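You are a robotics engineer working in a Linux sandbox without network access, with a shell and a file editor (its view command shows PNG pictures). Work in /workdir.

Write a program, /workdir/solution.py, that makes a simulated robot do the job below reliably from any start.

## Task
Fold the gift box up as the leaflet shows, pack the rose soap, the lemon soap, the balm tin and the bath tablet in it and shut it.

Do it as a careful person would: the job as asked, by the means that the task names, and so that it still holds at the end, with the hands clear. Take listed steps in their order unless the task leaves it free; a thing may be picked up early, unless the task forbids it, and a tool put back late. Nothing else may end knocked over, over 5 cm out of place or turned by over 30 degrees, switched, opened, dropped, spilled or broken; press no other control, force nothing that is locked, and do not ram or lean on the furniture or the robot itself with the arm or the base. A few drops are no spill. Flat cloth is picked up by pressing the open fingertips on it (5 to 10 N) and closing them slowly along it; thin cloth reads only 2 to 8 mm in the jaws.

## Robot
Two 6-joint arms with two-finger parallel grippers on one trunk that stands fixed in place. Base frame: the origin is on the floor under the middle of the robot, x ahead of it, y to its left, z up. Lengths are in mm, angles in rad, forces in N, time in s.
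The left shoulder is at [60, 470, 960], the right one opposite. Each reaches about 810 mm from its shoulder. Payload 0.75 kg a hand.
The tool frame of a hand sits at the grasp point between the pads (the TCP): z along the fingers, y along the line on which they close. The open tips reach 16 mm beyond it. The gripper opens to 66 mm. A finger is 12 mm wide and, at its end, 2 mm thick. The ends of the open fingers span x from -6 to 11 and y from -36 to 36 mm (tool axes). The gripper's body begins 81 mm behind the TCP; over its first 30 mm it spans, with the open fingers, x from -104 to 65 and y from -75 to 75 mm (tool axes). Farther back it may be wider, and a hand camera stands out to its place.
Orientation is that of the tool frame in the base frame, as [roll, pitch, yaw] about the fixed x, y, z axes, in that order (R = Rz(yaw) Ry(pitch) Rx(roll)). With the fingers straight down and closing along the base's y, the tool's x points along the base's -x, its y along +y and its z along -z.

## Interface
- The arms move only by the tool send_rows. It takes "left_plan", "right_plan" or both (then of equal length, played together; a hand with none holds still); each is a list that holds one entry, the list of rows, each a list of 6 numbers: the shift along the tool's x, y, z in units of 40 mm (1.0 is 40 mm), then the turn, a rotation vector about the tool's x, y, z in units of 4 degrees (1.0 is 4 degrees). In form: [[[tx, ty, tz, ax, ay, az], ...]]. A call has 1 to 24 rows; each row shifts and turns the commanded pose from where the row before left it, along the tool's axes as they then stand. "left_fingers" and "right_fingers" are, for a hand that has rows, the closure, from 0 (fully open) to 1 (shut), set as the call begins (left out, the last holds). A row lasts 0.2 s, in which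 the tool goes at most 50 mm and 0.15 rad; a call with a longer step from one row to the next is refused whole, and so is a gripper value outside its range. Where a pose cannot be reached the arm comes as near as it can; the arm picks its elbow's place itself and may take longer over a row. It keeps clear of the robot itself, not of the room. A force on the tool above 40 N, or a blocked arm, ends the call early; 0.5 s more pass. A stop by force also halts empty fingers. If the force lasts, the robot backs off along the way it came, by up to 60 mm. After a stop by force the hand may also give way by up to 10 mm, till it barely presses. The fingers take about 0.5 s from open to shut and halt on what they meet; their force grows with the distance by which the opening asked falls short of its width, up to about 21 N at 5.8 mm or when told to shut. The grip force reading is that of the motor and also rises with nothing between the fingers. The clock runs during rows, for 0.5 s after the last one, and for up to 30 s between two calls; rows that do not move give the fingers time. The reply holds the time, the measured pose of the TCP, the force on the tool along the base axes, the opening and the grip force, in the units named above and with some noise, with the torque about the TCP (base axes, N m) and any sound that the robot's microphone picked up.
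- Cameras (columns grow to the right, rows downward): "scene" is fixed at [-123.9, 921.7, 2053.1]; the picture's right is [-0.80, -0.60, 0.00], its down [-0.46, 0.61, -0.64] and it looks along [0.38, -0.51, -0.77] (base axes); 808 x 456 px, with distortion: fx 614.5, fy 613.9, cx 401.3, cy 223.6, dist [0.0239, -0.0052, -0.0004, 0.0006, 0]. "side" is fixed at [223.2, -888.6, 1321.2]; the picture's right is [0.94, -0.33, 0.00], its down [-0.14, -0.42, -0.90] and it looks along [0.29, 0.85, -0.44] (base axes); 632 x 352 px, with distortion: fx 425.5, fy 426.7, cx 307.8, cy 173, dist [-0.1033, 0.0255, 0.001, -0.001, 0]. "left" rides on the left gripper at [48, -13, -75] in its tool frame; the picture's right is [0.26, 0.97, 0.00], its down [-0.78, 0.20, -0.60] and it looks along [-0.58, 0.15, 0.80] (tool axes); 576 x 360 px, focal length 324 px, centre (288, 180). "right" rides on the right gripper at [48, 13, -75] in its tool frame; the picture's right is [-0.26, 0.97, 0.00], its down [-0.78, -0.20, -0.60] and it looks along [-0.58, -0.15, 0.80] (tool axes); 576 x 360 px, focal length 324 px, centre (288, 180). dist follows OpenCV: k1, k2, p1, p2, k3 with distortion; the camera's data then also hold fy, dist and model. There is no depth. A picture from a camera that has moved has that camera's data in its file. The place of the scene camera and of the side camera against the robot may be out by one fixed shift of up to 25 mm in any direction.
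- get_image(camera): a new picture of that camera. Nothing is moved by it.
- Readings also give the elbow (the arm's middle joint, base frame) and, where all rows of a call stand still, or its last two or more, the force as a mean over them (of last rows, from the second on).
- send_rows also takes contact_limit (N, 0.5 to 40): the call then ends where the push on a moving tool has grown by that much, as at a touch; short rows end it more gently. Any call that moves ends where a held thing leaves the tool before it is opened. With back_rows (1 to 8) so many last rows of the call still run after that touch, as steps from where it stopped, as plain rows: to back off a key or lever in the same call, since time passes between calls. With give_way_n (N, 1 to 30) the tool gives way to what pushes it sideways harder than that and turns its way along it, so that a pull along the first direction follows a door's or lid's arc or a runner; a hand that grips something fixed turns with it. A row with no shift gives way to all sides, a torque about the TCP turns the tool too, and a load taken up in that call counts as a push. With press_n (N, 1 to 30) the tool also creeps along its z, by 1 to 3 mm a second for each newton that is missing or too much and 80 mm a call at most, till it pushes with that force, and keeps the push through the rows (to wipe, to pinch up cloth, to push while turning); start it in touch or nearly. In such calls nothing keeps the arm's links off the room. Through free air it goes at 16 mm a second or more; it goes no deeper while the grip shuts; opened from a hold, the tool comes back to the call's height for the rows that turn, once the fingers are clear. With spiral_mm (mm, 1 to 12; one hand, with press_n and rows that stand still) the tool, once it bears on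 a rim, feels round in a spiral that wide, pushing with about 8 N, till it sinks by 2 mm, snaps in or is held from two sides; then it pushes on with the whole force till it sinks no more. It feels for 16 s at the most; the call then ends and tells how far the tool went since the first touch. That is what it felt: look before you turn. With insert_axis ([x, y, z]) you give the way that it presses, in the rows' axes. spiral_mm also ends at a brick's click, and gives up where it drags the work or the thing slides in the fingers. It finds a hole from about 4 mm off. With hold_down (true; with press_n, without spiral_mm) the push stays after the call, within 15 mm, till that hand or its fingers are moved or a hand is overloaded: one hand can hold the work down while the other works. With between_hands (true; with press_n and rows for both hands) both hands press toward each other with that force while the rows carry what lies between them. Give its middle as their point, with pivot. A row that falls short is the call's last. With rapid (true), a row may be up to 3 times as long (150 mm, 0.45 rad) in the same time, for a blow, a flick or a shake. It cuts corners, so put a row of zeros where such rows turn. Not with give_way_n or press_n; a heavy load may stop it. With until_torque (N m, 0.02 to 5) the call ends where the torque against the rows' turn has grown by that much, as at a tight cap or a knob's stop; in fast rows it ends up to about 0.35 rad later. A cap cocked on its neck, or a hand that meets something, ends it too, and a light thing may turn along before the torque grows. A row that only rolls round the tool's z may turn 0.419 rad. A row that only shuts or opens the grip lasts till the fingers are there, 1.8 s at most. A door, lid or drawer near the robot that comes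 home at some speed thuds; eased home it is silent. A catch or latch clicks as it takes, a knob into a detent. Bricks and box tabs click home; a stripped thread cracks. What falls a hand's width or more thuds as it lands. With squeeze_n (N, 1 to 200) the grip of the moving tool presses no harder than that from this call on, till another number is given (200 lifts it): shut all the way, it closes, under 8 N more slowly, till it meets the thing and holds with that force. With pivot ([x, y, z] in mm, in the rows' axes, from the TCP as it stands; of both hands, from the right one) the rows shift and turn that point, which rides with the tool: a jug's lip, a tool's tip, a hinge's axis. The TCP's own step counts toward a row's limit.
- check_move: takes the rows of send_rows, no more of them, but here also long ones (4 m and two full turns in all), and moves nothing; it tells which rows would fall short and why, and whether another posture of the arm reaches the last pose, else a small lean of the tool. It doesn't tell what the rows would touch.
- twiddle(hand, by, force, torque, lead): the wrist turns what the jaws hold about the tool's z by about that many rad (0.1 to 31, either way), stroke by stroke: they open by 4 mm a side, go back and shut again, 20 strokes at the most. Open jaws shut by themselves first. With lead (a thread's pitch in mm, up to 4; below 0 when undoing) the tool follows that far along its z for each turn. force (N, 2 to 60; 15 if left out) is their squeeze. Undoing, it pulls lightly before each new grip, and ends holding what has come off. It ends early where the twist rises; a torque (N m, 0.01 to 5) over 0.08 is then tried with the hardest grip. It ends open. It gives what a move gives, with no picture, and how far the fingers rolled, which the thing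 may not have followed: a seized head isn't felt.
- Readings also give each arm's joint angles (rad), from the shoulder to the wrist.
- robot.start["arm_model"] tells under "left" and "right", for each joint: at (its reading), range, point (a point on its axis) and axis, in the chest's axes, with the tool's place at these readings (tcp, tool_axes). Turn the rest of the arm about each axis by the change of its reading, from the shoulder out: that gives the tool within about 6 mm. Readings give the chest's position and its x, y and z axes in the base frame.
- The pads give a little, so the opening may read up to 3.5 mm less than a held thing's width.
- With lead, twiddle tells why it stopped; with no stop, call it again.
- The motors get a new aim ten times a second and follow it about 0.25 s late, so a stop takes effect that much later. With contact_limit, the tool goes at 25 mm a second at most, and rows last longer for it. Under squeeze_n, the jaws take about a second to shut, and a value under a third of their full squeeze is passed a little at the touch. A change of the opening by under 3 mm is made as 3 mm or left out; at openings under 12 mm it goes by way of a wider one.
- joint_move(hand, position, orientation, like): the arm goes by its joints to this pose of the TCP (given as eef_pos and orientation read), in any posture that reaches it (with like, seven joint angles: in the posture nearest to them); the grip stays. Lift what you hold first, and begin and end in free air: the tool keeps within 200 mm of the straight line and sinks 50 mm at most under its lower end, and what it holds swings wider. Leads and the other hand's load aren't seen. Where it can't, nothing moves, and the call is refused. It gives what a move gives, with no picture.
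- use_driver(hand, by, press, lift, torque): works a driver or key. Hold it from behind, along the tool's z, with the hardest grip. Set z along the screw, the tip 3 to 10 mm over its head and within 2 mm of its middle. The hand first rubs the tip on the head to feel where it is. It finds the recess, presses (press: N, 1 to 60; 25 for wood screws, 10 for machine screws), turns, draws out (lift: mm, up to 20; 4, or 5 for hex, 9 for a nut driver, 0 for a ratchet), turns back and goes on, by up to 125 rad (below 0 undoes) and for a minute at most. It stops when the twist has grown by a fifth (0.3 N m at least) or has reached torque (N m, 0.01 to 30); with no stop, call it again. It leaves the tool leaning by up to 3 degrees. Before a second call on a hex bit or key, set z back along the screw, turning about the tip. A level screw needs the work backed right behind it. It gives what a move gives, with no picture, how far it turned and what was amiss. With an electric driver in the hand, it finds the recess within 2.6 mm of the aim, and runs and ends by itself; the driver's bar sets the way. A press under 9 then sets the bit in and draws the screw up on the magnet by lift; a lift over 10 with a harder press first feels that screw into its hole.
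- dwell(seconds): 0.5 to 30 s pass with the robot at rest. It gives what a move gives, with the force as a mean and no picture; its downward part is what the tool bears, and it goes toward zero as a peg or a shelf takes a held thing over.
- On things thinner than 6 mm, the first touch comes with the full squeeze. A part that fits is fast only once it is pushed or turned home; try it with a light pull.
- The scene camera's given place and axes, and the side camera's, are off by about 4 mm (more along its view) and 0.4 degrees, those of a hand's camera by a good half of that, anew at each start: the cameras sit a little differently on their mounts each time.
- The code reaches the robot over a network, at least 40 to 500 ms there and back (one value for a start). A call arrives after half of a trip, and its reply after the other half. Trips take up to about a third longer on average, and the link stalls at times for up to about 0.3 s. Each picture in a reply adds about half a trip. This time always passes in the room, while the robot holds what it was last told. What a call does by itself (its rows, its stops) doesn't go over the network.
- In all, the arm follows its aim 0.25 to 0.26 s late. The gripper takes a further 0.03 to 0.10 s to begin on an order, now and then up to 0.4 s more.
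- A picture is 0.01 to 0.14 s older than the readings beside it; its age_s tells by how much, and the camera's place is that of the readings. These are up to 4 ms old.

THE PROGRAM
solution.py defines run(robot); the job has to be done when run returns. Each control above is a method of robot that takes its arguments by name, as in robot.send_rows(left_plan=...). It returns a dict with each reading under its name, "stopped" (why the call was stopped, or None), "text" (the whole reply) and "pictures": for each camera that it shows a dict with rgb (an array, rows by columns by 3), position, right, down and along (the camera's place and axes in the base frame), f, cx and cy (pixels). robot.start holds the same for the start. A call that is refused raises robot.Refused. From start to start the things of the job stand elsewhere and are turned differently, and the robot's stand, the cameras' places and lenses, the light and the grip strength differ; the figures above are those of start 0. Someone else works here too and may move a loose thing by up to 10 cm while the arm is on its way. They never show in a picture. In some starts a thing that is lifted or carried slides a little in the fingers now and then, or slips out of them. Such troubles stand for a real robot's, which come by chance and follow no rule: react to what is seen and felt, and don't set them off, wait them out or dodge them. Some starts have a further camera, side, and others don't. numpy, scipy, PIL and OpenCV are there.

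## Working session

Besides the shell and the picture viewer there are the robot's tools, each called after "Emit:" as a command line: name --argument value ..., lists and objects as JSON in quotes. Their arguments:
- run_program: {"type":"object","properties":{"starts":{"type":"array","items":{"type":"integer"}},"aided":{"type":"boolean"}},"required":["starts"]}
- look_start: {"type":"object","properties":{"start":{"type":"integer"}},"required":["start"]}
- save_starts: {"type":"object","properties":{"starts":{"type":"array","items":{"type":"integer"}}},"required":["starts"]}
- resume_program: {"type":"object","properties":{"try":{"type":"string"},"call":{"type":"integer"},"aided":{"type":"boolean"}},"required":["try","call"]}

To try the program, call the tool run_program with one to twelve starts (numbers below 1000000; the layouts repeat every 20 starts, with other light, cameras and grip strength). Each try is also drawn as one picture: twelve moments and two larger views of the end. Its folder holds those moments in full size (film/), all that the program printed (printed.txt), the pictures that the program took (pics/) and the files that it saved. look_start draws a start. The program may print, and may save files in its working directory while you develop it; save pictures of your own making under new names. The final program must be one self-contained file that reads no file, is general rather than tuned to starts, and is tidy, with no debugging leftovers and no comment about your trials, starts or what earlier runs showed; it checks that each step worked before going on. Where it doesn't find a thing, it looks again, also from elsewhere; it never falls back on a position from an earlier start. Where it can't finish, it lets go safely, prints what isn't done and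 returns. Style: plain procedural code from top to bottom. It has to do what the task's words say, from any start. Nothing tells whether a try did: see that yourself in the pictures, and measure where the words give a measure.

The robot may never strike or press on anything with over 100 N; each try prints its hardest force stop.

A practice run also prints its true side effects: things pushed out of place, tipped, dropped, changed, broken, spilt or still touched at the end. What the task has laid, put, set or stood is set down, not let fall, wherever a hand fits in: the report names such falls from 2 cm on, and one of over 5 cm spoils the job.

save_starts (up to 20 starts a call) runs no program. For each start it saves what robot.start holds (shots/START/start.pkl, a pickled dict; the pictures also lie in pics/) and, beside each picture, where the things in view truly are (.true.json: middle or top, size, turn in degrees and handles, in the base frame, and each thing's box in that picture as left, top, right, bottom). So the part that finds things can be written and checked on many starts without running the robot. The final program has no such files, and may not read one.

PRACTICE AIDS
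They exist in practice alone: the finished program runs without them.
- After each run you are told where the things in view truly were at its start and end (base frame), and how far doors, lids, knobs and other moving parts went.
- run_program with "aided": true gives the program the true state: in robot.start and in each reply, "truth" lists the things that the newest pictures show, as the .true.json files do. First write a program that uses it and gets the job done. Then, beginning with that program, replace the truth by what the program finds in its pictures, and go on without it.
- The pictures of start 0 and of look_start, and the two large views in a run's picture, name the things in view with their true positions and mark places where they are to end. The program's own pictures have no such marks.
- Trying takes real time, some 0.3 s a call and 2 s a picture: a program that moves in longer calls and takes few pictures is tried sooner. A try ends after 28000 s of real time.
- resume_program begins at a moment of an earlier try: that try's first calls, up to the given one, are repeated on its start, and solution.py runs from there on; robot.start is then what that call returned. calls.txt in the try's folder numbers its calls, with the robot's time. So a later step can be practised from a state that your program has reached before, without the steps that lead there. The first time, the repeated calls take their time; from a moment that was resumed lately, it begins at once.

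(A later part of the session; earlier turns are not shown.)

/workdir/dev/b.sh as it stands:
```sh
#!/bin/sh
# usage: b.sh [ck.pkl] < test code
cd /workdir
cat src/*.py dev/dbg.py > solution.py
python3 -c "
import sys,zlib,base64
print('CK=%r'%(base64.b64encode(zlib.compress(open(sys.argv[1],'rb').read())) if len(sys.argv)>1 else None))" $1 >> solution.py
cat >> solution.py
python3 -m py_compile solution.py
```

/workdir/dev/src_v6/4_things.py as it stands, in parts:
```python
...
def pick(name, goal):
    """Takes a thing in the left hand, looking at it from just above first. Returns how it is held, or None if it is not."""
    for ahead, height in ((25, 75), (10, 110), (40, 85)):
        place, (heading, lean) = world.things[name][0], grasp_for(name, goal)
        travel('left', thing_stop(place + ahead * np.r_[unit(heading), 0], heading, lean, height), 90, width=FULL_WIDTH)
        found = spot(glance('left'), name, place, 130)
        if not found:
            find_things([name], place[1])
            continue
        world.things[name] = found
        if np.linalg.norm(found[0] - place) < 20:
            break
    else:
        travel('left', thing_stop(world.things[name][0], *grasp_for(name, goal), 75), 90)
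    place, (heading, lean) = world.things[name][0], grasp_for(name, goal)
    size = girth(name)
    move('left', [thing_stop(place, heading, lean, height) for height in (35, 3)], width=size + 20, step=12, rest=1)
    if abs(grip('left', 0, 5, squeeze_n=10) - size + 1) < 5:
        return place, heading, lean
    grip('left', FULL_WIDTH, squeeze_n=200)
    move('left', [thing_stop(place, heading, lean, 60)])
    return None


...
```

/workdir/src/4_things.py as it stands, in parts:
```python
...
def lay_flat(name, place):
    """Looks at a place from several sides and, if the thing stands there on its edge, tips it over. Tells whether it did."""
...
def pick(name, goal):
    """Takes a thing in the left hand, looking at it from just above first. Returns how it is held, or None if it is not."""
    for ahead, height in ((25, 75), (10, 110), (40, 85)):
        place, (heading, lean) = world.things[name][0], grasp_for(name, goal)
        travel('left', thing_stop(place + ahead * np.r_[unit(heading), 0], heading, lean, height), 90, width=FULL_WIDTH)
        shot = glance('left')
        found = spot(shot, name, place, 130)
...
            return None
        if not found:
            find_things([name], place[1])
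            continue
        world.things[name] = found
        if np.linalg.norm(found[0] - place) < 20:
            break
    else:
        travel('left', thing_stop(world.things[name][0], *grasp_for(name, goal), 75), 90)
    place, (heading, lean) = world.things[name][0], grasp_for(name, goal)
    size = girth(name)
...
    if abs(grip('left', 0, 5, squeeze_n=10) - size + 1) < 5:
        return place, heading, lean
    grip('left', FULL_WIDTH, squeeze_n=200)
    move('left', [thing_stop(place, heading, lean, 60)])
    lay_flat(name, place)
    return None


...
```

Emit:
run_program --starts '[128,125]' --aided true

```text
start 128: the program ran to its end; ended at 57 s after 29 calls; force stops 0; side effects: none; picture: runs/139_start128/film.png
truly, at the start (base frame, mm): gift box middle [506.0, -102.0, 839.0], turned -174.0 degrees; rose soap middle [534.0, 238.0, 847.0], turned -75.0 degrees; gift box inside top [507.0, -104.0, 841.0], turned -174.0 degrees; lemon soap middle [446.0, 140.0, 847.0], turned -83.0 degrees; balm tin middle [543.0, 137.0, 847.0], turned -11.0 degrees; bath tablet middle [454.0, 218.0, 847.0], turned -18.0 degrees; gift box right side middle [409.0, -112.0, 839.0], turned to 0.0 degrees (shut 90.0, open 0.0); gift box right front ear middle [398.0, -7.0, 839.0], turned to -0.0 degrees (shut 90.0, open 0.0); gift box right back ear middle [419.0, -214.0, 839.0], turned to 0.0 degrees (shut 90.0, open 0.0); gift box front wall middle [496.0, 1.0, 839.0], turned to -0.0 degrees (shut 90.0, open 0.0); gift box back wall middle [517.0, -205.0, 839.0], turned to -0.0 degrees (shut 90.0, open 0.0); gift box wall top middle [494.0, 25.0, 839.0], turned to 0.0 degrees (shut 90.0, open 0.0); gift box inner wall middle [491.0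, 50.0, 839.0], turned to 0.0 degrees (shut 90.0, open 0.0); gift box right lid wing middle [439.0, -314.0, 839.0], turned to 0.0 degrees (shut 90.0, open 0.0); gift box left side middle [604.0, -92.0, 839.0], turned to 0.0 degrees (shut 90.0, open 0.0); gift box lid middle [526.0, -302.0, 839.0], turned to 0.0 degrees (shut 90.0, open 0.0)
truly, at the end (base frame, mm): gift box middle [506.0, -102.0, 839.0], turned -174.0 degrees; rose soap middle [534.0, 238.0, 847.0], turned -75.0 degrees; gift box inside top [507.0, -104.0, 841.0], turned -174.0 degrees; lemon soap middle [446.0, 140.0, 847.0], turned -83.0 degrees; balm tin middle [543.0, 137.0, 847.0], turned -11.0 degrees; bath tablet middle [454.0, 218.0, 847.0], turned -18.0 degrees; gift box inner wall middle [491.0, 50.0, 839.0], turned to 0.0 degrees (shut 90.0, open 0.0); gift box right front ear middle [398.0, -7.0, 839.0], turned to -0.0 degrees (shut 90.0, open 0.0); gift box wall top middle [494.0, 25.0, 839.0], turned to 0.0 degrees (shut 90.0, open 0.0); gift box right lid wing middle [439.0, -314.0, 839.0], turned to 0.0 degrees (shut 90.0, open 0.0); gift box front wall middle [496.0, 1.0, 839.0], turned to -0.0 degrees (shut 90.0, open 0.0); UV steriliser start button middle [644.0, 300.0, 868.0], slid to -0.0 (shut 0.0, open 2.0); gift box right back ear middle [419.0, -214.0, 839.0], turned to 0.0 degrees (shut 90.0, open 0.0); gift box lid flap middle [536.0, -395.0, 839.0], turned to 0.0 degrees (shut 90.0, open 0.0); gift box left front ear middle [593.0, 12.0, 839.0], turned to -0.0 degrees (shut 90.0, open 0.0); make-up drawer middle [550.0, 227.0, 703.0], slid to 0.0 (shut 0.0, open 360.0)
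truly, parts that move: gift box right side turns from 90 (shut) to 0 (open) degrees: 0 at the start, 0 to 0 on the way, 0 at the end; gift box right front ear turns from 90 (shut) to 0 (open) degrees: -0 at the start, -0 to -0 on the way, -0 at the end; gift box right back ear turns from 90 (shut) to 0 (open) degrees: 0 at the start, 0 to 0 on the way, 0 at the end; gift box front wall turns from 90 (shut) to 0 (open) degrees: -0 at the start, -0 to -0 on the way, -0 at the end; gift box back wall turns from 90 (shut) to 0 (open) degrees: -0 at the start, -0 to -0 on the way, -0 at the end; gift box wall top turns from 90 (shut) to 0 (open) degrees: 0 at the start, 0 to 0 on the way, 0 at the end; gift box inner wall turns from 90 (shut) to 0 (open) degrees: 0 at the start, 0 to 0 on the way, 0 at the end; gift box right lid wing turns from 90 (shut) to 0 (open) degrees: 0 at the start, 0 to 0 on the way, 0 at the end

start 125: the program ran to its end; ended at 63 s after 29 calls; force stops 0; side effects: none; picture: runs/139_start125/film.png
truly, at the start (base frame, mm): gift box middle [410.0, -100.0, 839.0], turned 180.0 degrees; rose soap middle [441.0, 216.0, 847.0], turned -105.0 degrees; gift box inside top [410.0, -102.0, 841.0], turned 180.0 degrees; lemon soap middle [341.0, 139.0, 847.0], turned -80.0 degrees; balm tin middle [426.0, 142.0, 847.0], turned -7.0 degrees; bath tablet middle [355.0, 224.0, 847.0], turned -4.0 degrees; gift box right front ear middle [312.0, 5.0, 839.0], turned to -0.0 degrees (shut 90.0, open 0.0); gift box right side middle [312.0, -100.0, 839.0], turned to 0.0 degrees (shut 90.0, open 0.0); gift box front wall middle [410.0, 3.0, 839.0], turned to -0.0 degrees (shut 90.0, open 0.0); gift box wall top middle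 [410.0, 28.0, 839.0], turned to 0.0 degrees (shut 90.0, open 0.0); gift box inner wall middle [410.0, 52.0, 839.0], turned to 0.0 degrees (shut 90.0, open 0.0); gift box right back ear middle [312.0, -203.0, 839.0], turned to 0.0 degrees (shut 90.0, open 0.0); gift box back wall middle [410.0, -204.0, 839.0], turned to -0.0 degrees (shut 90.0, open 0.0); UV steriliser start button middle [543.0, 300.0, 868.0], slid to -0.0 (shut 0.0, open 2.0); gift box left front ear middle [508.0, 5.0, 839.0], turned to -0.0 degrees (shut 90.0, open 0.0); gift box left side middle [508.0, -100.0, 839.0], turned to 0.0 degrees (shut 90.0, open 0.0)
truly, at the end (base frame, mm): gift box middle [410.0, -100.0, 839.0], turned 180.0 degrees; rose soap middle [441.0, 216.0, 847.0], turned -105.0 degrees; gift box inside top [410.0, -102.0, 841.0], turned 180.0 degrees; lemon soap middle [341.0, 139.0, 847.0], turned -80.0 degrees; balm tin middle [426.0, 142.0, 847.0], turned -7.0 degrees; bath tablet middle [355.0, 224.0, 847.0], turned -4.0 degrees; gift box right lid wing middle [322.0, -304.0, 839.0], turned to 0.0 degrees (shut 90.0, open 0.0); gift box lid flap middle [410.0, -395.0, 839.0], turned to 0.0 degrees (shut 90.0, open 0.0); gift box inner wall middle [410.0, 52.0, 839.0], turned to 0.0 degrees (shut 90.0, open 0.0); gift box lid middle [410.0, -302.0, 839.0], turned to 0.0 degrees (shut 90.0, open 0.0); gift box right front ear middle [312.0, 5.0, 839.0], turned to -0.0 degrees (shut 90.0, open 0.0); gift box wall top middle [410.0, 28.0, 839.0], turned to 0.0 degrees (shut 90.0, open 0.0); gift box right back ear middle [312.0, -203.0, 839.0], turned to 0.0 degrees (shut 90.0, open 0.0); gift box front wall middle [410.0, 3.0, 839.0], turned to -0.0 degrees (shut 90.0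, open 0.0); gift box left lid wing middle [498.0, -304.0, 839.0], turned to 0.0 degrees (shut 90.0, open 0.0); wax pot's bail middle [575.0, -430.0, 899.0], turned to -0.0 degrees (shut 0.0, open 180.0)
truly, parts that move: gift box right front ear turns from 90 (shut) to 0 (open) degrees: -0 at the start, -0 to -0 on the way, -0 at the end; gift box right side turns from 90 (shut) to 0 (open) degrees: 0 at the start, 0 to 0 on the way, 0 at the end; gift box front wall turns from 90 (shut) to 0 (open) degrees: -0 at the start, -0 to -0 on the way, -0 at the end; gift box wall top turns from 90 (shut) to 0 (open) degrees: 0 at the start, 0 to 0 on the way, 0 at the end; gift box inner wall turns from 90 (shut) to 0 (open) degrees: 0 at the start, 0 to 0 on the way, 0 at the end; gift box right back ear turns from 90 (shut) to 0 (open) degrees: 0 at the start, 0 to 0 on the way, 0 at the end; gift box back wall turns from 90 (shut) to 0 (open) degrees: -0 at the start, -0 to -0 on the way, -0 at the end; UV steriliser start button slides from 0 (shut) to 2 (open) mm: -0 at the start, -0 to -0 on the way, -0 at the end
```

```bash
cd /workdir; (echo "NAME='balm tin';FOLDED=0"; cat dev/t_lay.py) | sh dev/b.sh $(ls -d runs/*_start128 | tail -1)/ck_1.pkl
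```

```text
(no output)
```

Emit:
resume_program --try "134_start128" --call 59 --aided true

```text
start 128: the program ran to its end; ended at 184 s after 37 calls; force stops 0; side effects: none; picture: runs/140_start128/film.png
truly, at the start (base frame, mm): gift box middle [506.0, -102.0, 839.0], turned -174.0 degrees; rose soap middle [534.0, 238.0, 847.0], turned -75.0 degrees; gift box inside top [507.0, -104.0, 841.0], turned -174.0 degrees; lemon soap middle [446.0, 140.0, 847.0], turned -83.0 degrees; balm tin middle [543.0, 137.0, 847.0], turned -11.0 degrees; bath tablet middle [454.0, 218.0, 847.0], turned -18.0 degrees; gift box right side middle [409.0, -112.0, 839.0], turned to 0.0 degrees (shut 90.0, open 0.0); gift box right front ear middle [398.0, -7.0, 839.0], turned to -0.0 degrees (shut 90.0, open 0.0); gift box right back ear middle [419.0, -214.0, 839.0], turned to 0.0 degrees (shut 90.0, open 0.0); gift box front wall middle [496.0, 1.0, 839.0], turned to -0.0 degrees (shut 90.0, open 0.0); gift box back wall middle [517.0, -205.0, 839.0], turned to -0.0 degrees (shut 90.0, open 0.0); gift box wall top middle [494.0, 25.0, 839.0], turned to 0.0 degrees (shut 90.0, open 0.0); gift box inner wall middle [491.0, 50.0, 839.0], turned to 0.0 degrees (shut 90.0, open 0.0); gift box right lid wing middle [439.0, -314.0, 839.0], turned to 0.0 degrees (shut 90.0, open 0.0); gift box left side middle [604.0, -92.0, 839.0], turned to 0.0 degrees (shut 90.0, open 0.0); gift box lid middle [526.0, -302.0, 839.0], turned to 0.0 degrees (shut 90.0, open 0.0)
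truly, at the end (base frame, mm): gift box middle [506.0, -102.0, 839.0], turned -174.0 degrees; rose soap middle [558.0, 292.0, 847.0], turned -90.0 degrees; gift box inside top [507.0, -104.0, 841.0], turned -174.0 degrees; lemon soap middle [477.0, 292.0, 847.0], turned -90.0 degrees; balm tin middle [404.0, 292.0, 847.0], turned 27.0 degrees; bath tablet middle [519.0, 349.0, 847.0], turned -18.0 degrees; gift box right lid wing middle [439.0, -314.0, 839.0], turned to 0.0 degrees (shut 90.0, open 0.0); gift box right back ear middle [419.0, -214.0, 839.0], turned to 0.0 degrees (shut 90.0, open 0.0); gift box lid flap middle [536.0, -395.0, 839.0], turned to 0.0 degrees (shut 90.0, open 0.0); gift box lid middle [526.0, -302.0, 839.0], turned to 0.0 degrees (shut 90.0, open 0.0); gift box back wall middle [517.0, -205.0, 839.0], turned to -0.0 degrees (shut 90.0, open 0.0); gift box right side middle [409.0, -112.0, 839.0], turned to 0.0 degrees (shut 90.0, open 0.0); gift box left lid wing middle [615.0, -296.0, 839.0], turned to 0.0 degrees (shut 90.0, open 0.0); wax pot's bail middle [675.0, -430.0, 899.0], turned to -0.0 degrees (shut 0.0, open 180.0)
truly, parts that move: gift box right side turns from 90 (shut) to 0 (open) degrees: 0 at the start, 0 to 0 on the way, 0 at the end; gift box right front ear turns from 90 (shut) to 0 (open) degrees: -0 at the start, -0 to -0 on the way, -0 at the end; gift box right back ear turns from 90 (shut) to 0 (open) degrees: 0 at the start, 0 to 0 on the way, 0 at the end; gift box front wall turns from 90 (shut) to 0 (open) degrees: -0 at the start, -0 to -0 on the way, -0 at the end; gift box back wall turns from 90 (shut) to 0 (open) degrees: -0 at the start, -0 to -0 on the way, -0 at the end; gift box wall top turns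 from 90 (shut) to 0 (open) degrees: 0 at the start, 0 to 0 on the way, 0 at the end; gift box inner wall turns from 90 (shut) to 0 (open) degrees: 0 at the start, 0 to 0 on the way, 0 at the end; gift box right lid wing turns from 90 (shut) to 0 (open) degrees: 0 at the start, 0 to 0 on the way, 0 at the end
```

```bash
cd /workdir; cat $(ls -d runs/* | tail -1)/out.txt | cut -c1-170 | head -60; (echo "NAME='bath tablet';FOLDED=1"; cat dev/t_lay.py) | sh dev/b.sh $(ls -d runs/*_start125 | tail -1)/ck_1.pkl
```

```text
35 grip l 66->65.9 box(506,-102 y6 t0) box(506,-102 y6 t0)
   rose soap [558.  292.  837.7] -90 [558.0, 292.0, 847.0] -90.0
   lemon soap [477.  292.  837.7] -90 [477.0, 292.0, 847.0] -90.0
   balm tin [539.9 136.1 837.7] None [516.0, 168.0, 858.0] 63.0
   bath tablet [519.  349.  837.7] None [519.0, 349.0, 847.0] -18.0
-- find_things 200
   rose soap [558.  292.  837.7] -90 [558.0, 292.0, 847.0] -90.0
   lemon soap [477.  292.  837.7] -90 [477.0, 292.0, 847.0] -90.0
   balm tin [510.9 163.  837.7] None [516.0, 168.0, 858.0] 63.0
   bath tablet [519.  349.  837.7] None [519.0, 349.0, 847.0] -18.0
-- pick balm tin
-- lay_flat balm tin [510.9 163.  837.7]
   standing? 4 balm tin (array([514.3, 167.6, 837.7]), 200) [516.0, 168.0, 858.0]
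58 l[41 267 72] e[-1 0 1] o0
-> True [535.0, 175.0, 847.0]
-- pick balm tin
   standing? 1 balm tin None [535.0, 175.0, 847.0]
61 l[55 270 5] e[-1 -1 0] o62
62 grip l 0->39.7
64 grip l 56->55.6
## 1@66:pp
== checkpoint 2 call 66
   rose soap [558.  292.  837.7] -90 [558.0, 292.0, 847.0] -90.0
   lemon soap [477.  292.  837.7] -90 [477.0, 292.0, 847.0] -90.0
   balm tin [400.9 290.  837.7] None [404.0, 292.0, 847.0] 27.0
   bath tablet [519.  349.  837.7] None [519.0, 349.0, 847.0] -18.0
## END t184 back 0 lid 0 flap 0 {}
```

Emit:
resume_program --try "134_start125" --call 359 --aided true

```text
start 125: the program ran to its end; ended at 965 s after 39 calls; force stops 0; side effects: none; picture: runs/141_start125/film.png
truly, at the start (base frame, mm): gift box middle [410.0, -100.0, 839.0], turned 180.0 degrees; rose soap middle [441.0, 216.0, 847.0], turned -105.0 degrees; gift box inside top [410.0, -102.0, 841.0], turned 180.0 degrees; lemon soap middle [341.0, 139.0, 847.0], turned -80.0 degrees; balm tin middle [426.0, 142.0, 847.0], turned -7.0 degrees; bath tablet middle [355.0, 224.0, 847.0], turned -4.0 degrees; gift box right front ear middle [312.0, 5.0, 839.0], turned to -0.0 degrees (shut 90.0, open 0.0); gift box right side middle [312.0, -100.0, 839.0], turned to 0.0 degrees (shut 90.0, open 0.0); gift box front wall middle [410.0, 3.0, 839.0], turned to -0.0 degrees (shut 90.0, open 0.0); gift box wall top middle [410.0, 28.0, 839.0], turned to 0.0 degrees (shut 90.0, open 0.0); gift box inner wall middle [410.0, 52.0, 839.0], turned to 0.0 degrees (shut 90.0, open 0.0); gift box right back ear middle [312.0, -203.0, 839.0], turned to 0.0 degrees (shut 90.0, open 0.0); gift box back wall middle [410.0, -204.0, 839.0], turned to -0.0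 degrees (shut 90.0, open 0.0); UV steriliser start button middle [543.0, 300.0, 868.0], slid to -0.0 (shut 0.0, open 2.0); gift box left front ear middle [508.0, 5.0, 839.0], turned to -0.0 degrees (shut 90.0, open 0.0); gift box left side middle [508.0, -100.0, 839.0], turned to 0.0 degrees (shut 90.0, open 0.0)
truly, at the end (base frame, mm): gift box middle [392.0, 42.0, 839.0], turned 180.0 degrees; rose soap middle [420.0, 10.0, 850.0], turned -90.0 degrees; gift box inside top [392.0, 41.0, 841.0], turned 180.0 degrees; lemon soap middle [359.0, 9.0, 850.0], turned -91.0 degrees; balm tin middle [361.0, 67.0, 850.0], turned -7.0 degrees; bath tablet middle [421.0, 65.0, 850.0], turned 123.0 degrees; gift box right side middle [315.0, 42.0, 861.0], turned to 88.6 degrees (shut 90.0, open 0.0); gift box wall top middle [392.0, 121.0, 883.0], turned to 83.9 degrees (shut 90.0, open 0.0); gift box right back ear middle [339.0, -36.0, 861.0], turned to 88.9 degrees (shut 90.0, open 0.0); gift box right front ear middle [342.0, 121.0, 862.0], turned to 89.9 degrees (shut 90.0, open 0.0); gift box inner wall middle [392.0, 117.0, 862.0], turned to 95.1 degrees (shut 90.0, open 0.0); gift box front wall middle [392.0, 124.0, 861.0], turned to 89.4 degrees (shut 90.0, open 0.0); gift box back wall middle [391.0, -59.0, 848.0], turned to 21.9 degrees (shut 90.0, open 0.0); gift box right lid wing middle [321.0, -128.0, 920.0], turned to 94.9 degrees (shut 90.0, open 0.0); gift box left front ear middle [442.0, 120.0, 861.0], turned to 89.5 degrees (shut 90.0, open 0.0); gift box left side middle [468.0, 42.0, 861.0], turned to 89.7 degrees (shut 90.0, open 0.0)
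truly, parts that move: gift box right front ear turns from 90 (shut) to 0 (open) degrees: -0 at the start, -69 to 165.8 on the way, 89.9 at the end; gift box right side turns from 90 (shut) to 0 (open) degrees: 0 at the start, 0 to 157.9 on the way, 88.6 at the end; gift box front wall turns from 90 (shut) to 0 (open) degrees: -0 at the start, -0 to 90.2 on the way, 89.4 at the end; gift box wall top turns from 90 (shut) to 0 (open) degrees: 0 at the start, 0 to 117.3 on the way, 83.9 at the end; gift box inner wall turns from 90 (shut) to 0 (open) degrees: 0 at the start, 0 to 99.5 on the way, 95.1 at the end; gift box right back ear turns from 90 (shut) to 0 (open) degrees: 0 at the start, -65.3 to 169.3 on the way, 88.9 at the end; gift box back wall turns from 90 (shut) to 0 (open) degrees: -0 at the start, -1.4 to 71.4 on the way, 21.9 at the end; UV steriliser start button slides from 0 (shut) to 2 (open) mm: -0 at the start, -0 to -0 on the way, -0 at the end
```

```bash
cd /workdir; cat $(ls -d runs/* | tail -1)/out.txt | cut -c1-170 | head -60
```

```text
35 grip l 66->66.0 box(391,42 y0 t0) nfe=90 top=84 front=89 inner=95 near=89 ffe=90 flap=51 far=90 nbe=89 box(391,42 y0 t0) nfe=90 top=84 front=89 inner=95 near=89 ffe=90
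   rose soap [419.    9.  837.9] -90 [419.0, 9.0, 850.0] -90.0
   lemon soap [358.    8.  837.9] -90 [358.0, 8.0, 850.0] -90.0
   balm tin [361.   67.  837.9] None [361.0, 67.0, 850.0] -7.0
   bath tablet [351.4 223.2 837.9] None [452.0, 272.0, 858.0] 73.0
-- find_things 200
39 l[-121 658 232] e[3 0 0] o66 lid=20 fw=94
   rose soap [419.    9.  837.9] -90 [419.0, 9.0, 850.0] -90.0
   lemon soap [358.    8.  837.9] -90 [358.0, 8.0, 850.0] -90.0
   balm tin [361.   67.  837.9] None [361.0, 67.0, 850.0] -7.0
   bath tablet [458.4 265.  837.9] None [452.0, 272.0, 858.0] 73.0
41 l[-59 -1 134] e[-3 0 -1] o66 back=22
42 LOOK left n1 hits159 0.82 m0.09 s[-110] [387.9  39.4 837.7   0.2] 
-- pick bath tablet
-- lay_flat bath tablet [458.4 265.  837.9]
51 l[31 149 106] e[1 0 0] o66 fbe=86
   standing? 4 bath tablet (array([449.8, 268.6, 837.9]), 150) [452.0, 272.0, 858.0]
56 l[59 230 72] e[1 -1 1] o0
-> True [432.0, 286.0, 847.0]
59 LOOK left n1 hits155 0.86 m0.06 s[-80] [387.7  39.4 837.6   0.2] 
-- pick bath tablet
   standing? 1 bath tablet None [432.0, 286.0, 847.0]
62 l[43 243 5] e[-1 -1 2] o62
63 grip l 0->40.5
65 grip l 56->56.0
68 LOOK left n1 hits157 0.83 m0.11 s[-144] [388.3  39.6 837.5  -0.2] 
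## 11@68:pp
== checkpoint 12 call 68
   rose soap [419.    9.  837.9] -90 [420.0, 10.0, 850.0] -90.0
   lemon soap [358.    8.  837.9] -90 [359.0, 9.0, 850.0] -91.0
   balm tin [361.   67.  837.9] None [361.0, 67.0, 850.0] -7.0
   bath tablet [417.6  65.5 840.6] None [421.0, 65.0, 850.0] 123.0
## END t964 back 22 lid 20 flap 51 {'flap': 51, 'nw': 95, 'lid': 20, 'fw': 94, 'back': 22, 'fbe': 86}
```

```bash
cd /workdir; python3 - <<'E'
s=open('src/4_things.py').read()
s=s.replace("for height in (35, 3)], width=size + 20","for height in (70, 35, 3)], width=size + 20")
s=s.replace("lay_flat(name, (found or [place])[0]):","lay_flat(name, found[0] if found else place):")
open('src/4_things.py','w').write(s)
E
sed -n '/^def find_things/,/^def girth/p;/^def pick/,/^def shift_thing/p' src/4_things.py; cat src/*.py > solution.py; cp solution.py dev/clean_v7.py; rm -rf dev/src_v7; cp -r src dev/src_v7; python3 -m py_compile solution.py && awk '{ if (length>145) print FILENAME": "FNR" "length }' solution.py
```

```text
def find_things(names, y):
    """Notes where things lie, looking along the counter with the left hand's camera, first at y, and with the scene camera."""
    missing, shots = list(names), []
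    for camera, shift in (('left', 0), ('scene', 0), ('left', 120), ('left', -150), ('left', -300), ('scene', 0)):
        middle = on_counter(world.edge + 130, np.clip(y + shift, -150, 520))
        if camera == 'left':
            travel('left', viewpoint('left', in_box(middle), aim(heading_to('left', in_box(middle)), 15), 320), 170, width=FULL_WIDTH)
        else:
            park('left', 700)
        shots.append(glance(camera))
        for name in list(missing):
            found = spot(shots[-1], name, middle, 400)
            if found:
                world.things[name] = found
                missing.remove(name)
        if not missing:
            return
    for name in missing:
        sightings = (spot_standing([shot], name, on_counter(world.edge + 130, 150), 450) for shot in shots)
        if not any(seen and lay_flat(name, seen[0]) for seen in sightings):
            raise Failed(f'the {name} was not found')


def girth(name):
def pick(name, goal):
    """Takes a thing in the left hand, looking at it from just above first. Returns how it is held, or None if it is not."""
    for ahead, height in ((25, 75), (10, 110), (40, 85)):
        place, (heading, lean) = world.things[name][0], grasp_for(name, goal)
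        travel('left', thing_stop(place + ahead * np.r_[unit(heading), 0], heading, lean, height), 90, width=FULL_WIDTH)
        shot = glance('left')
        found = spot(shot, name, place, 130)
        if (not found or spot_standing([shot], name, place, 130)) and lay_flat(name, found[0] if found else place):
            return None
        if not found:
            find_things([name], place[1])
            continue
        world.things[name] = found
        if np.linalg.norm(found[0] - place) < 20:
            break
    else:
        travel('left', thing_stop(world.things[name][0], *grasp_for(name, goal), 75), 90)
    place, (heading, lean) = world.things[name][0], grasp_for(name, goal)
    size = girth(name)
    move('left', [thing_stop(place, heading, lean, height) for height in (70, 35, 3)], width=size + 20, step=12, rest=1)
    if abs(grip('left', 0, 5, squeeze_n=10) - size + 1) < 5:
        return place, heading, lean
    grip('left', FULL_WIDTH, squeeze_n=200)
    move('left', [thing_stop(place, heading, lean, 60)])
    lay_flat(name, place)
    return None


def shift_thing(name, goal, clearance):
```

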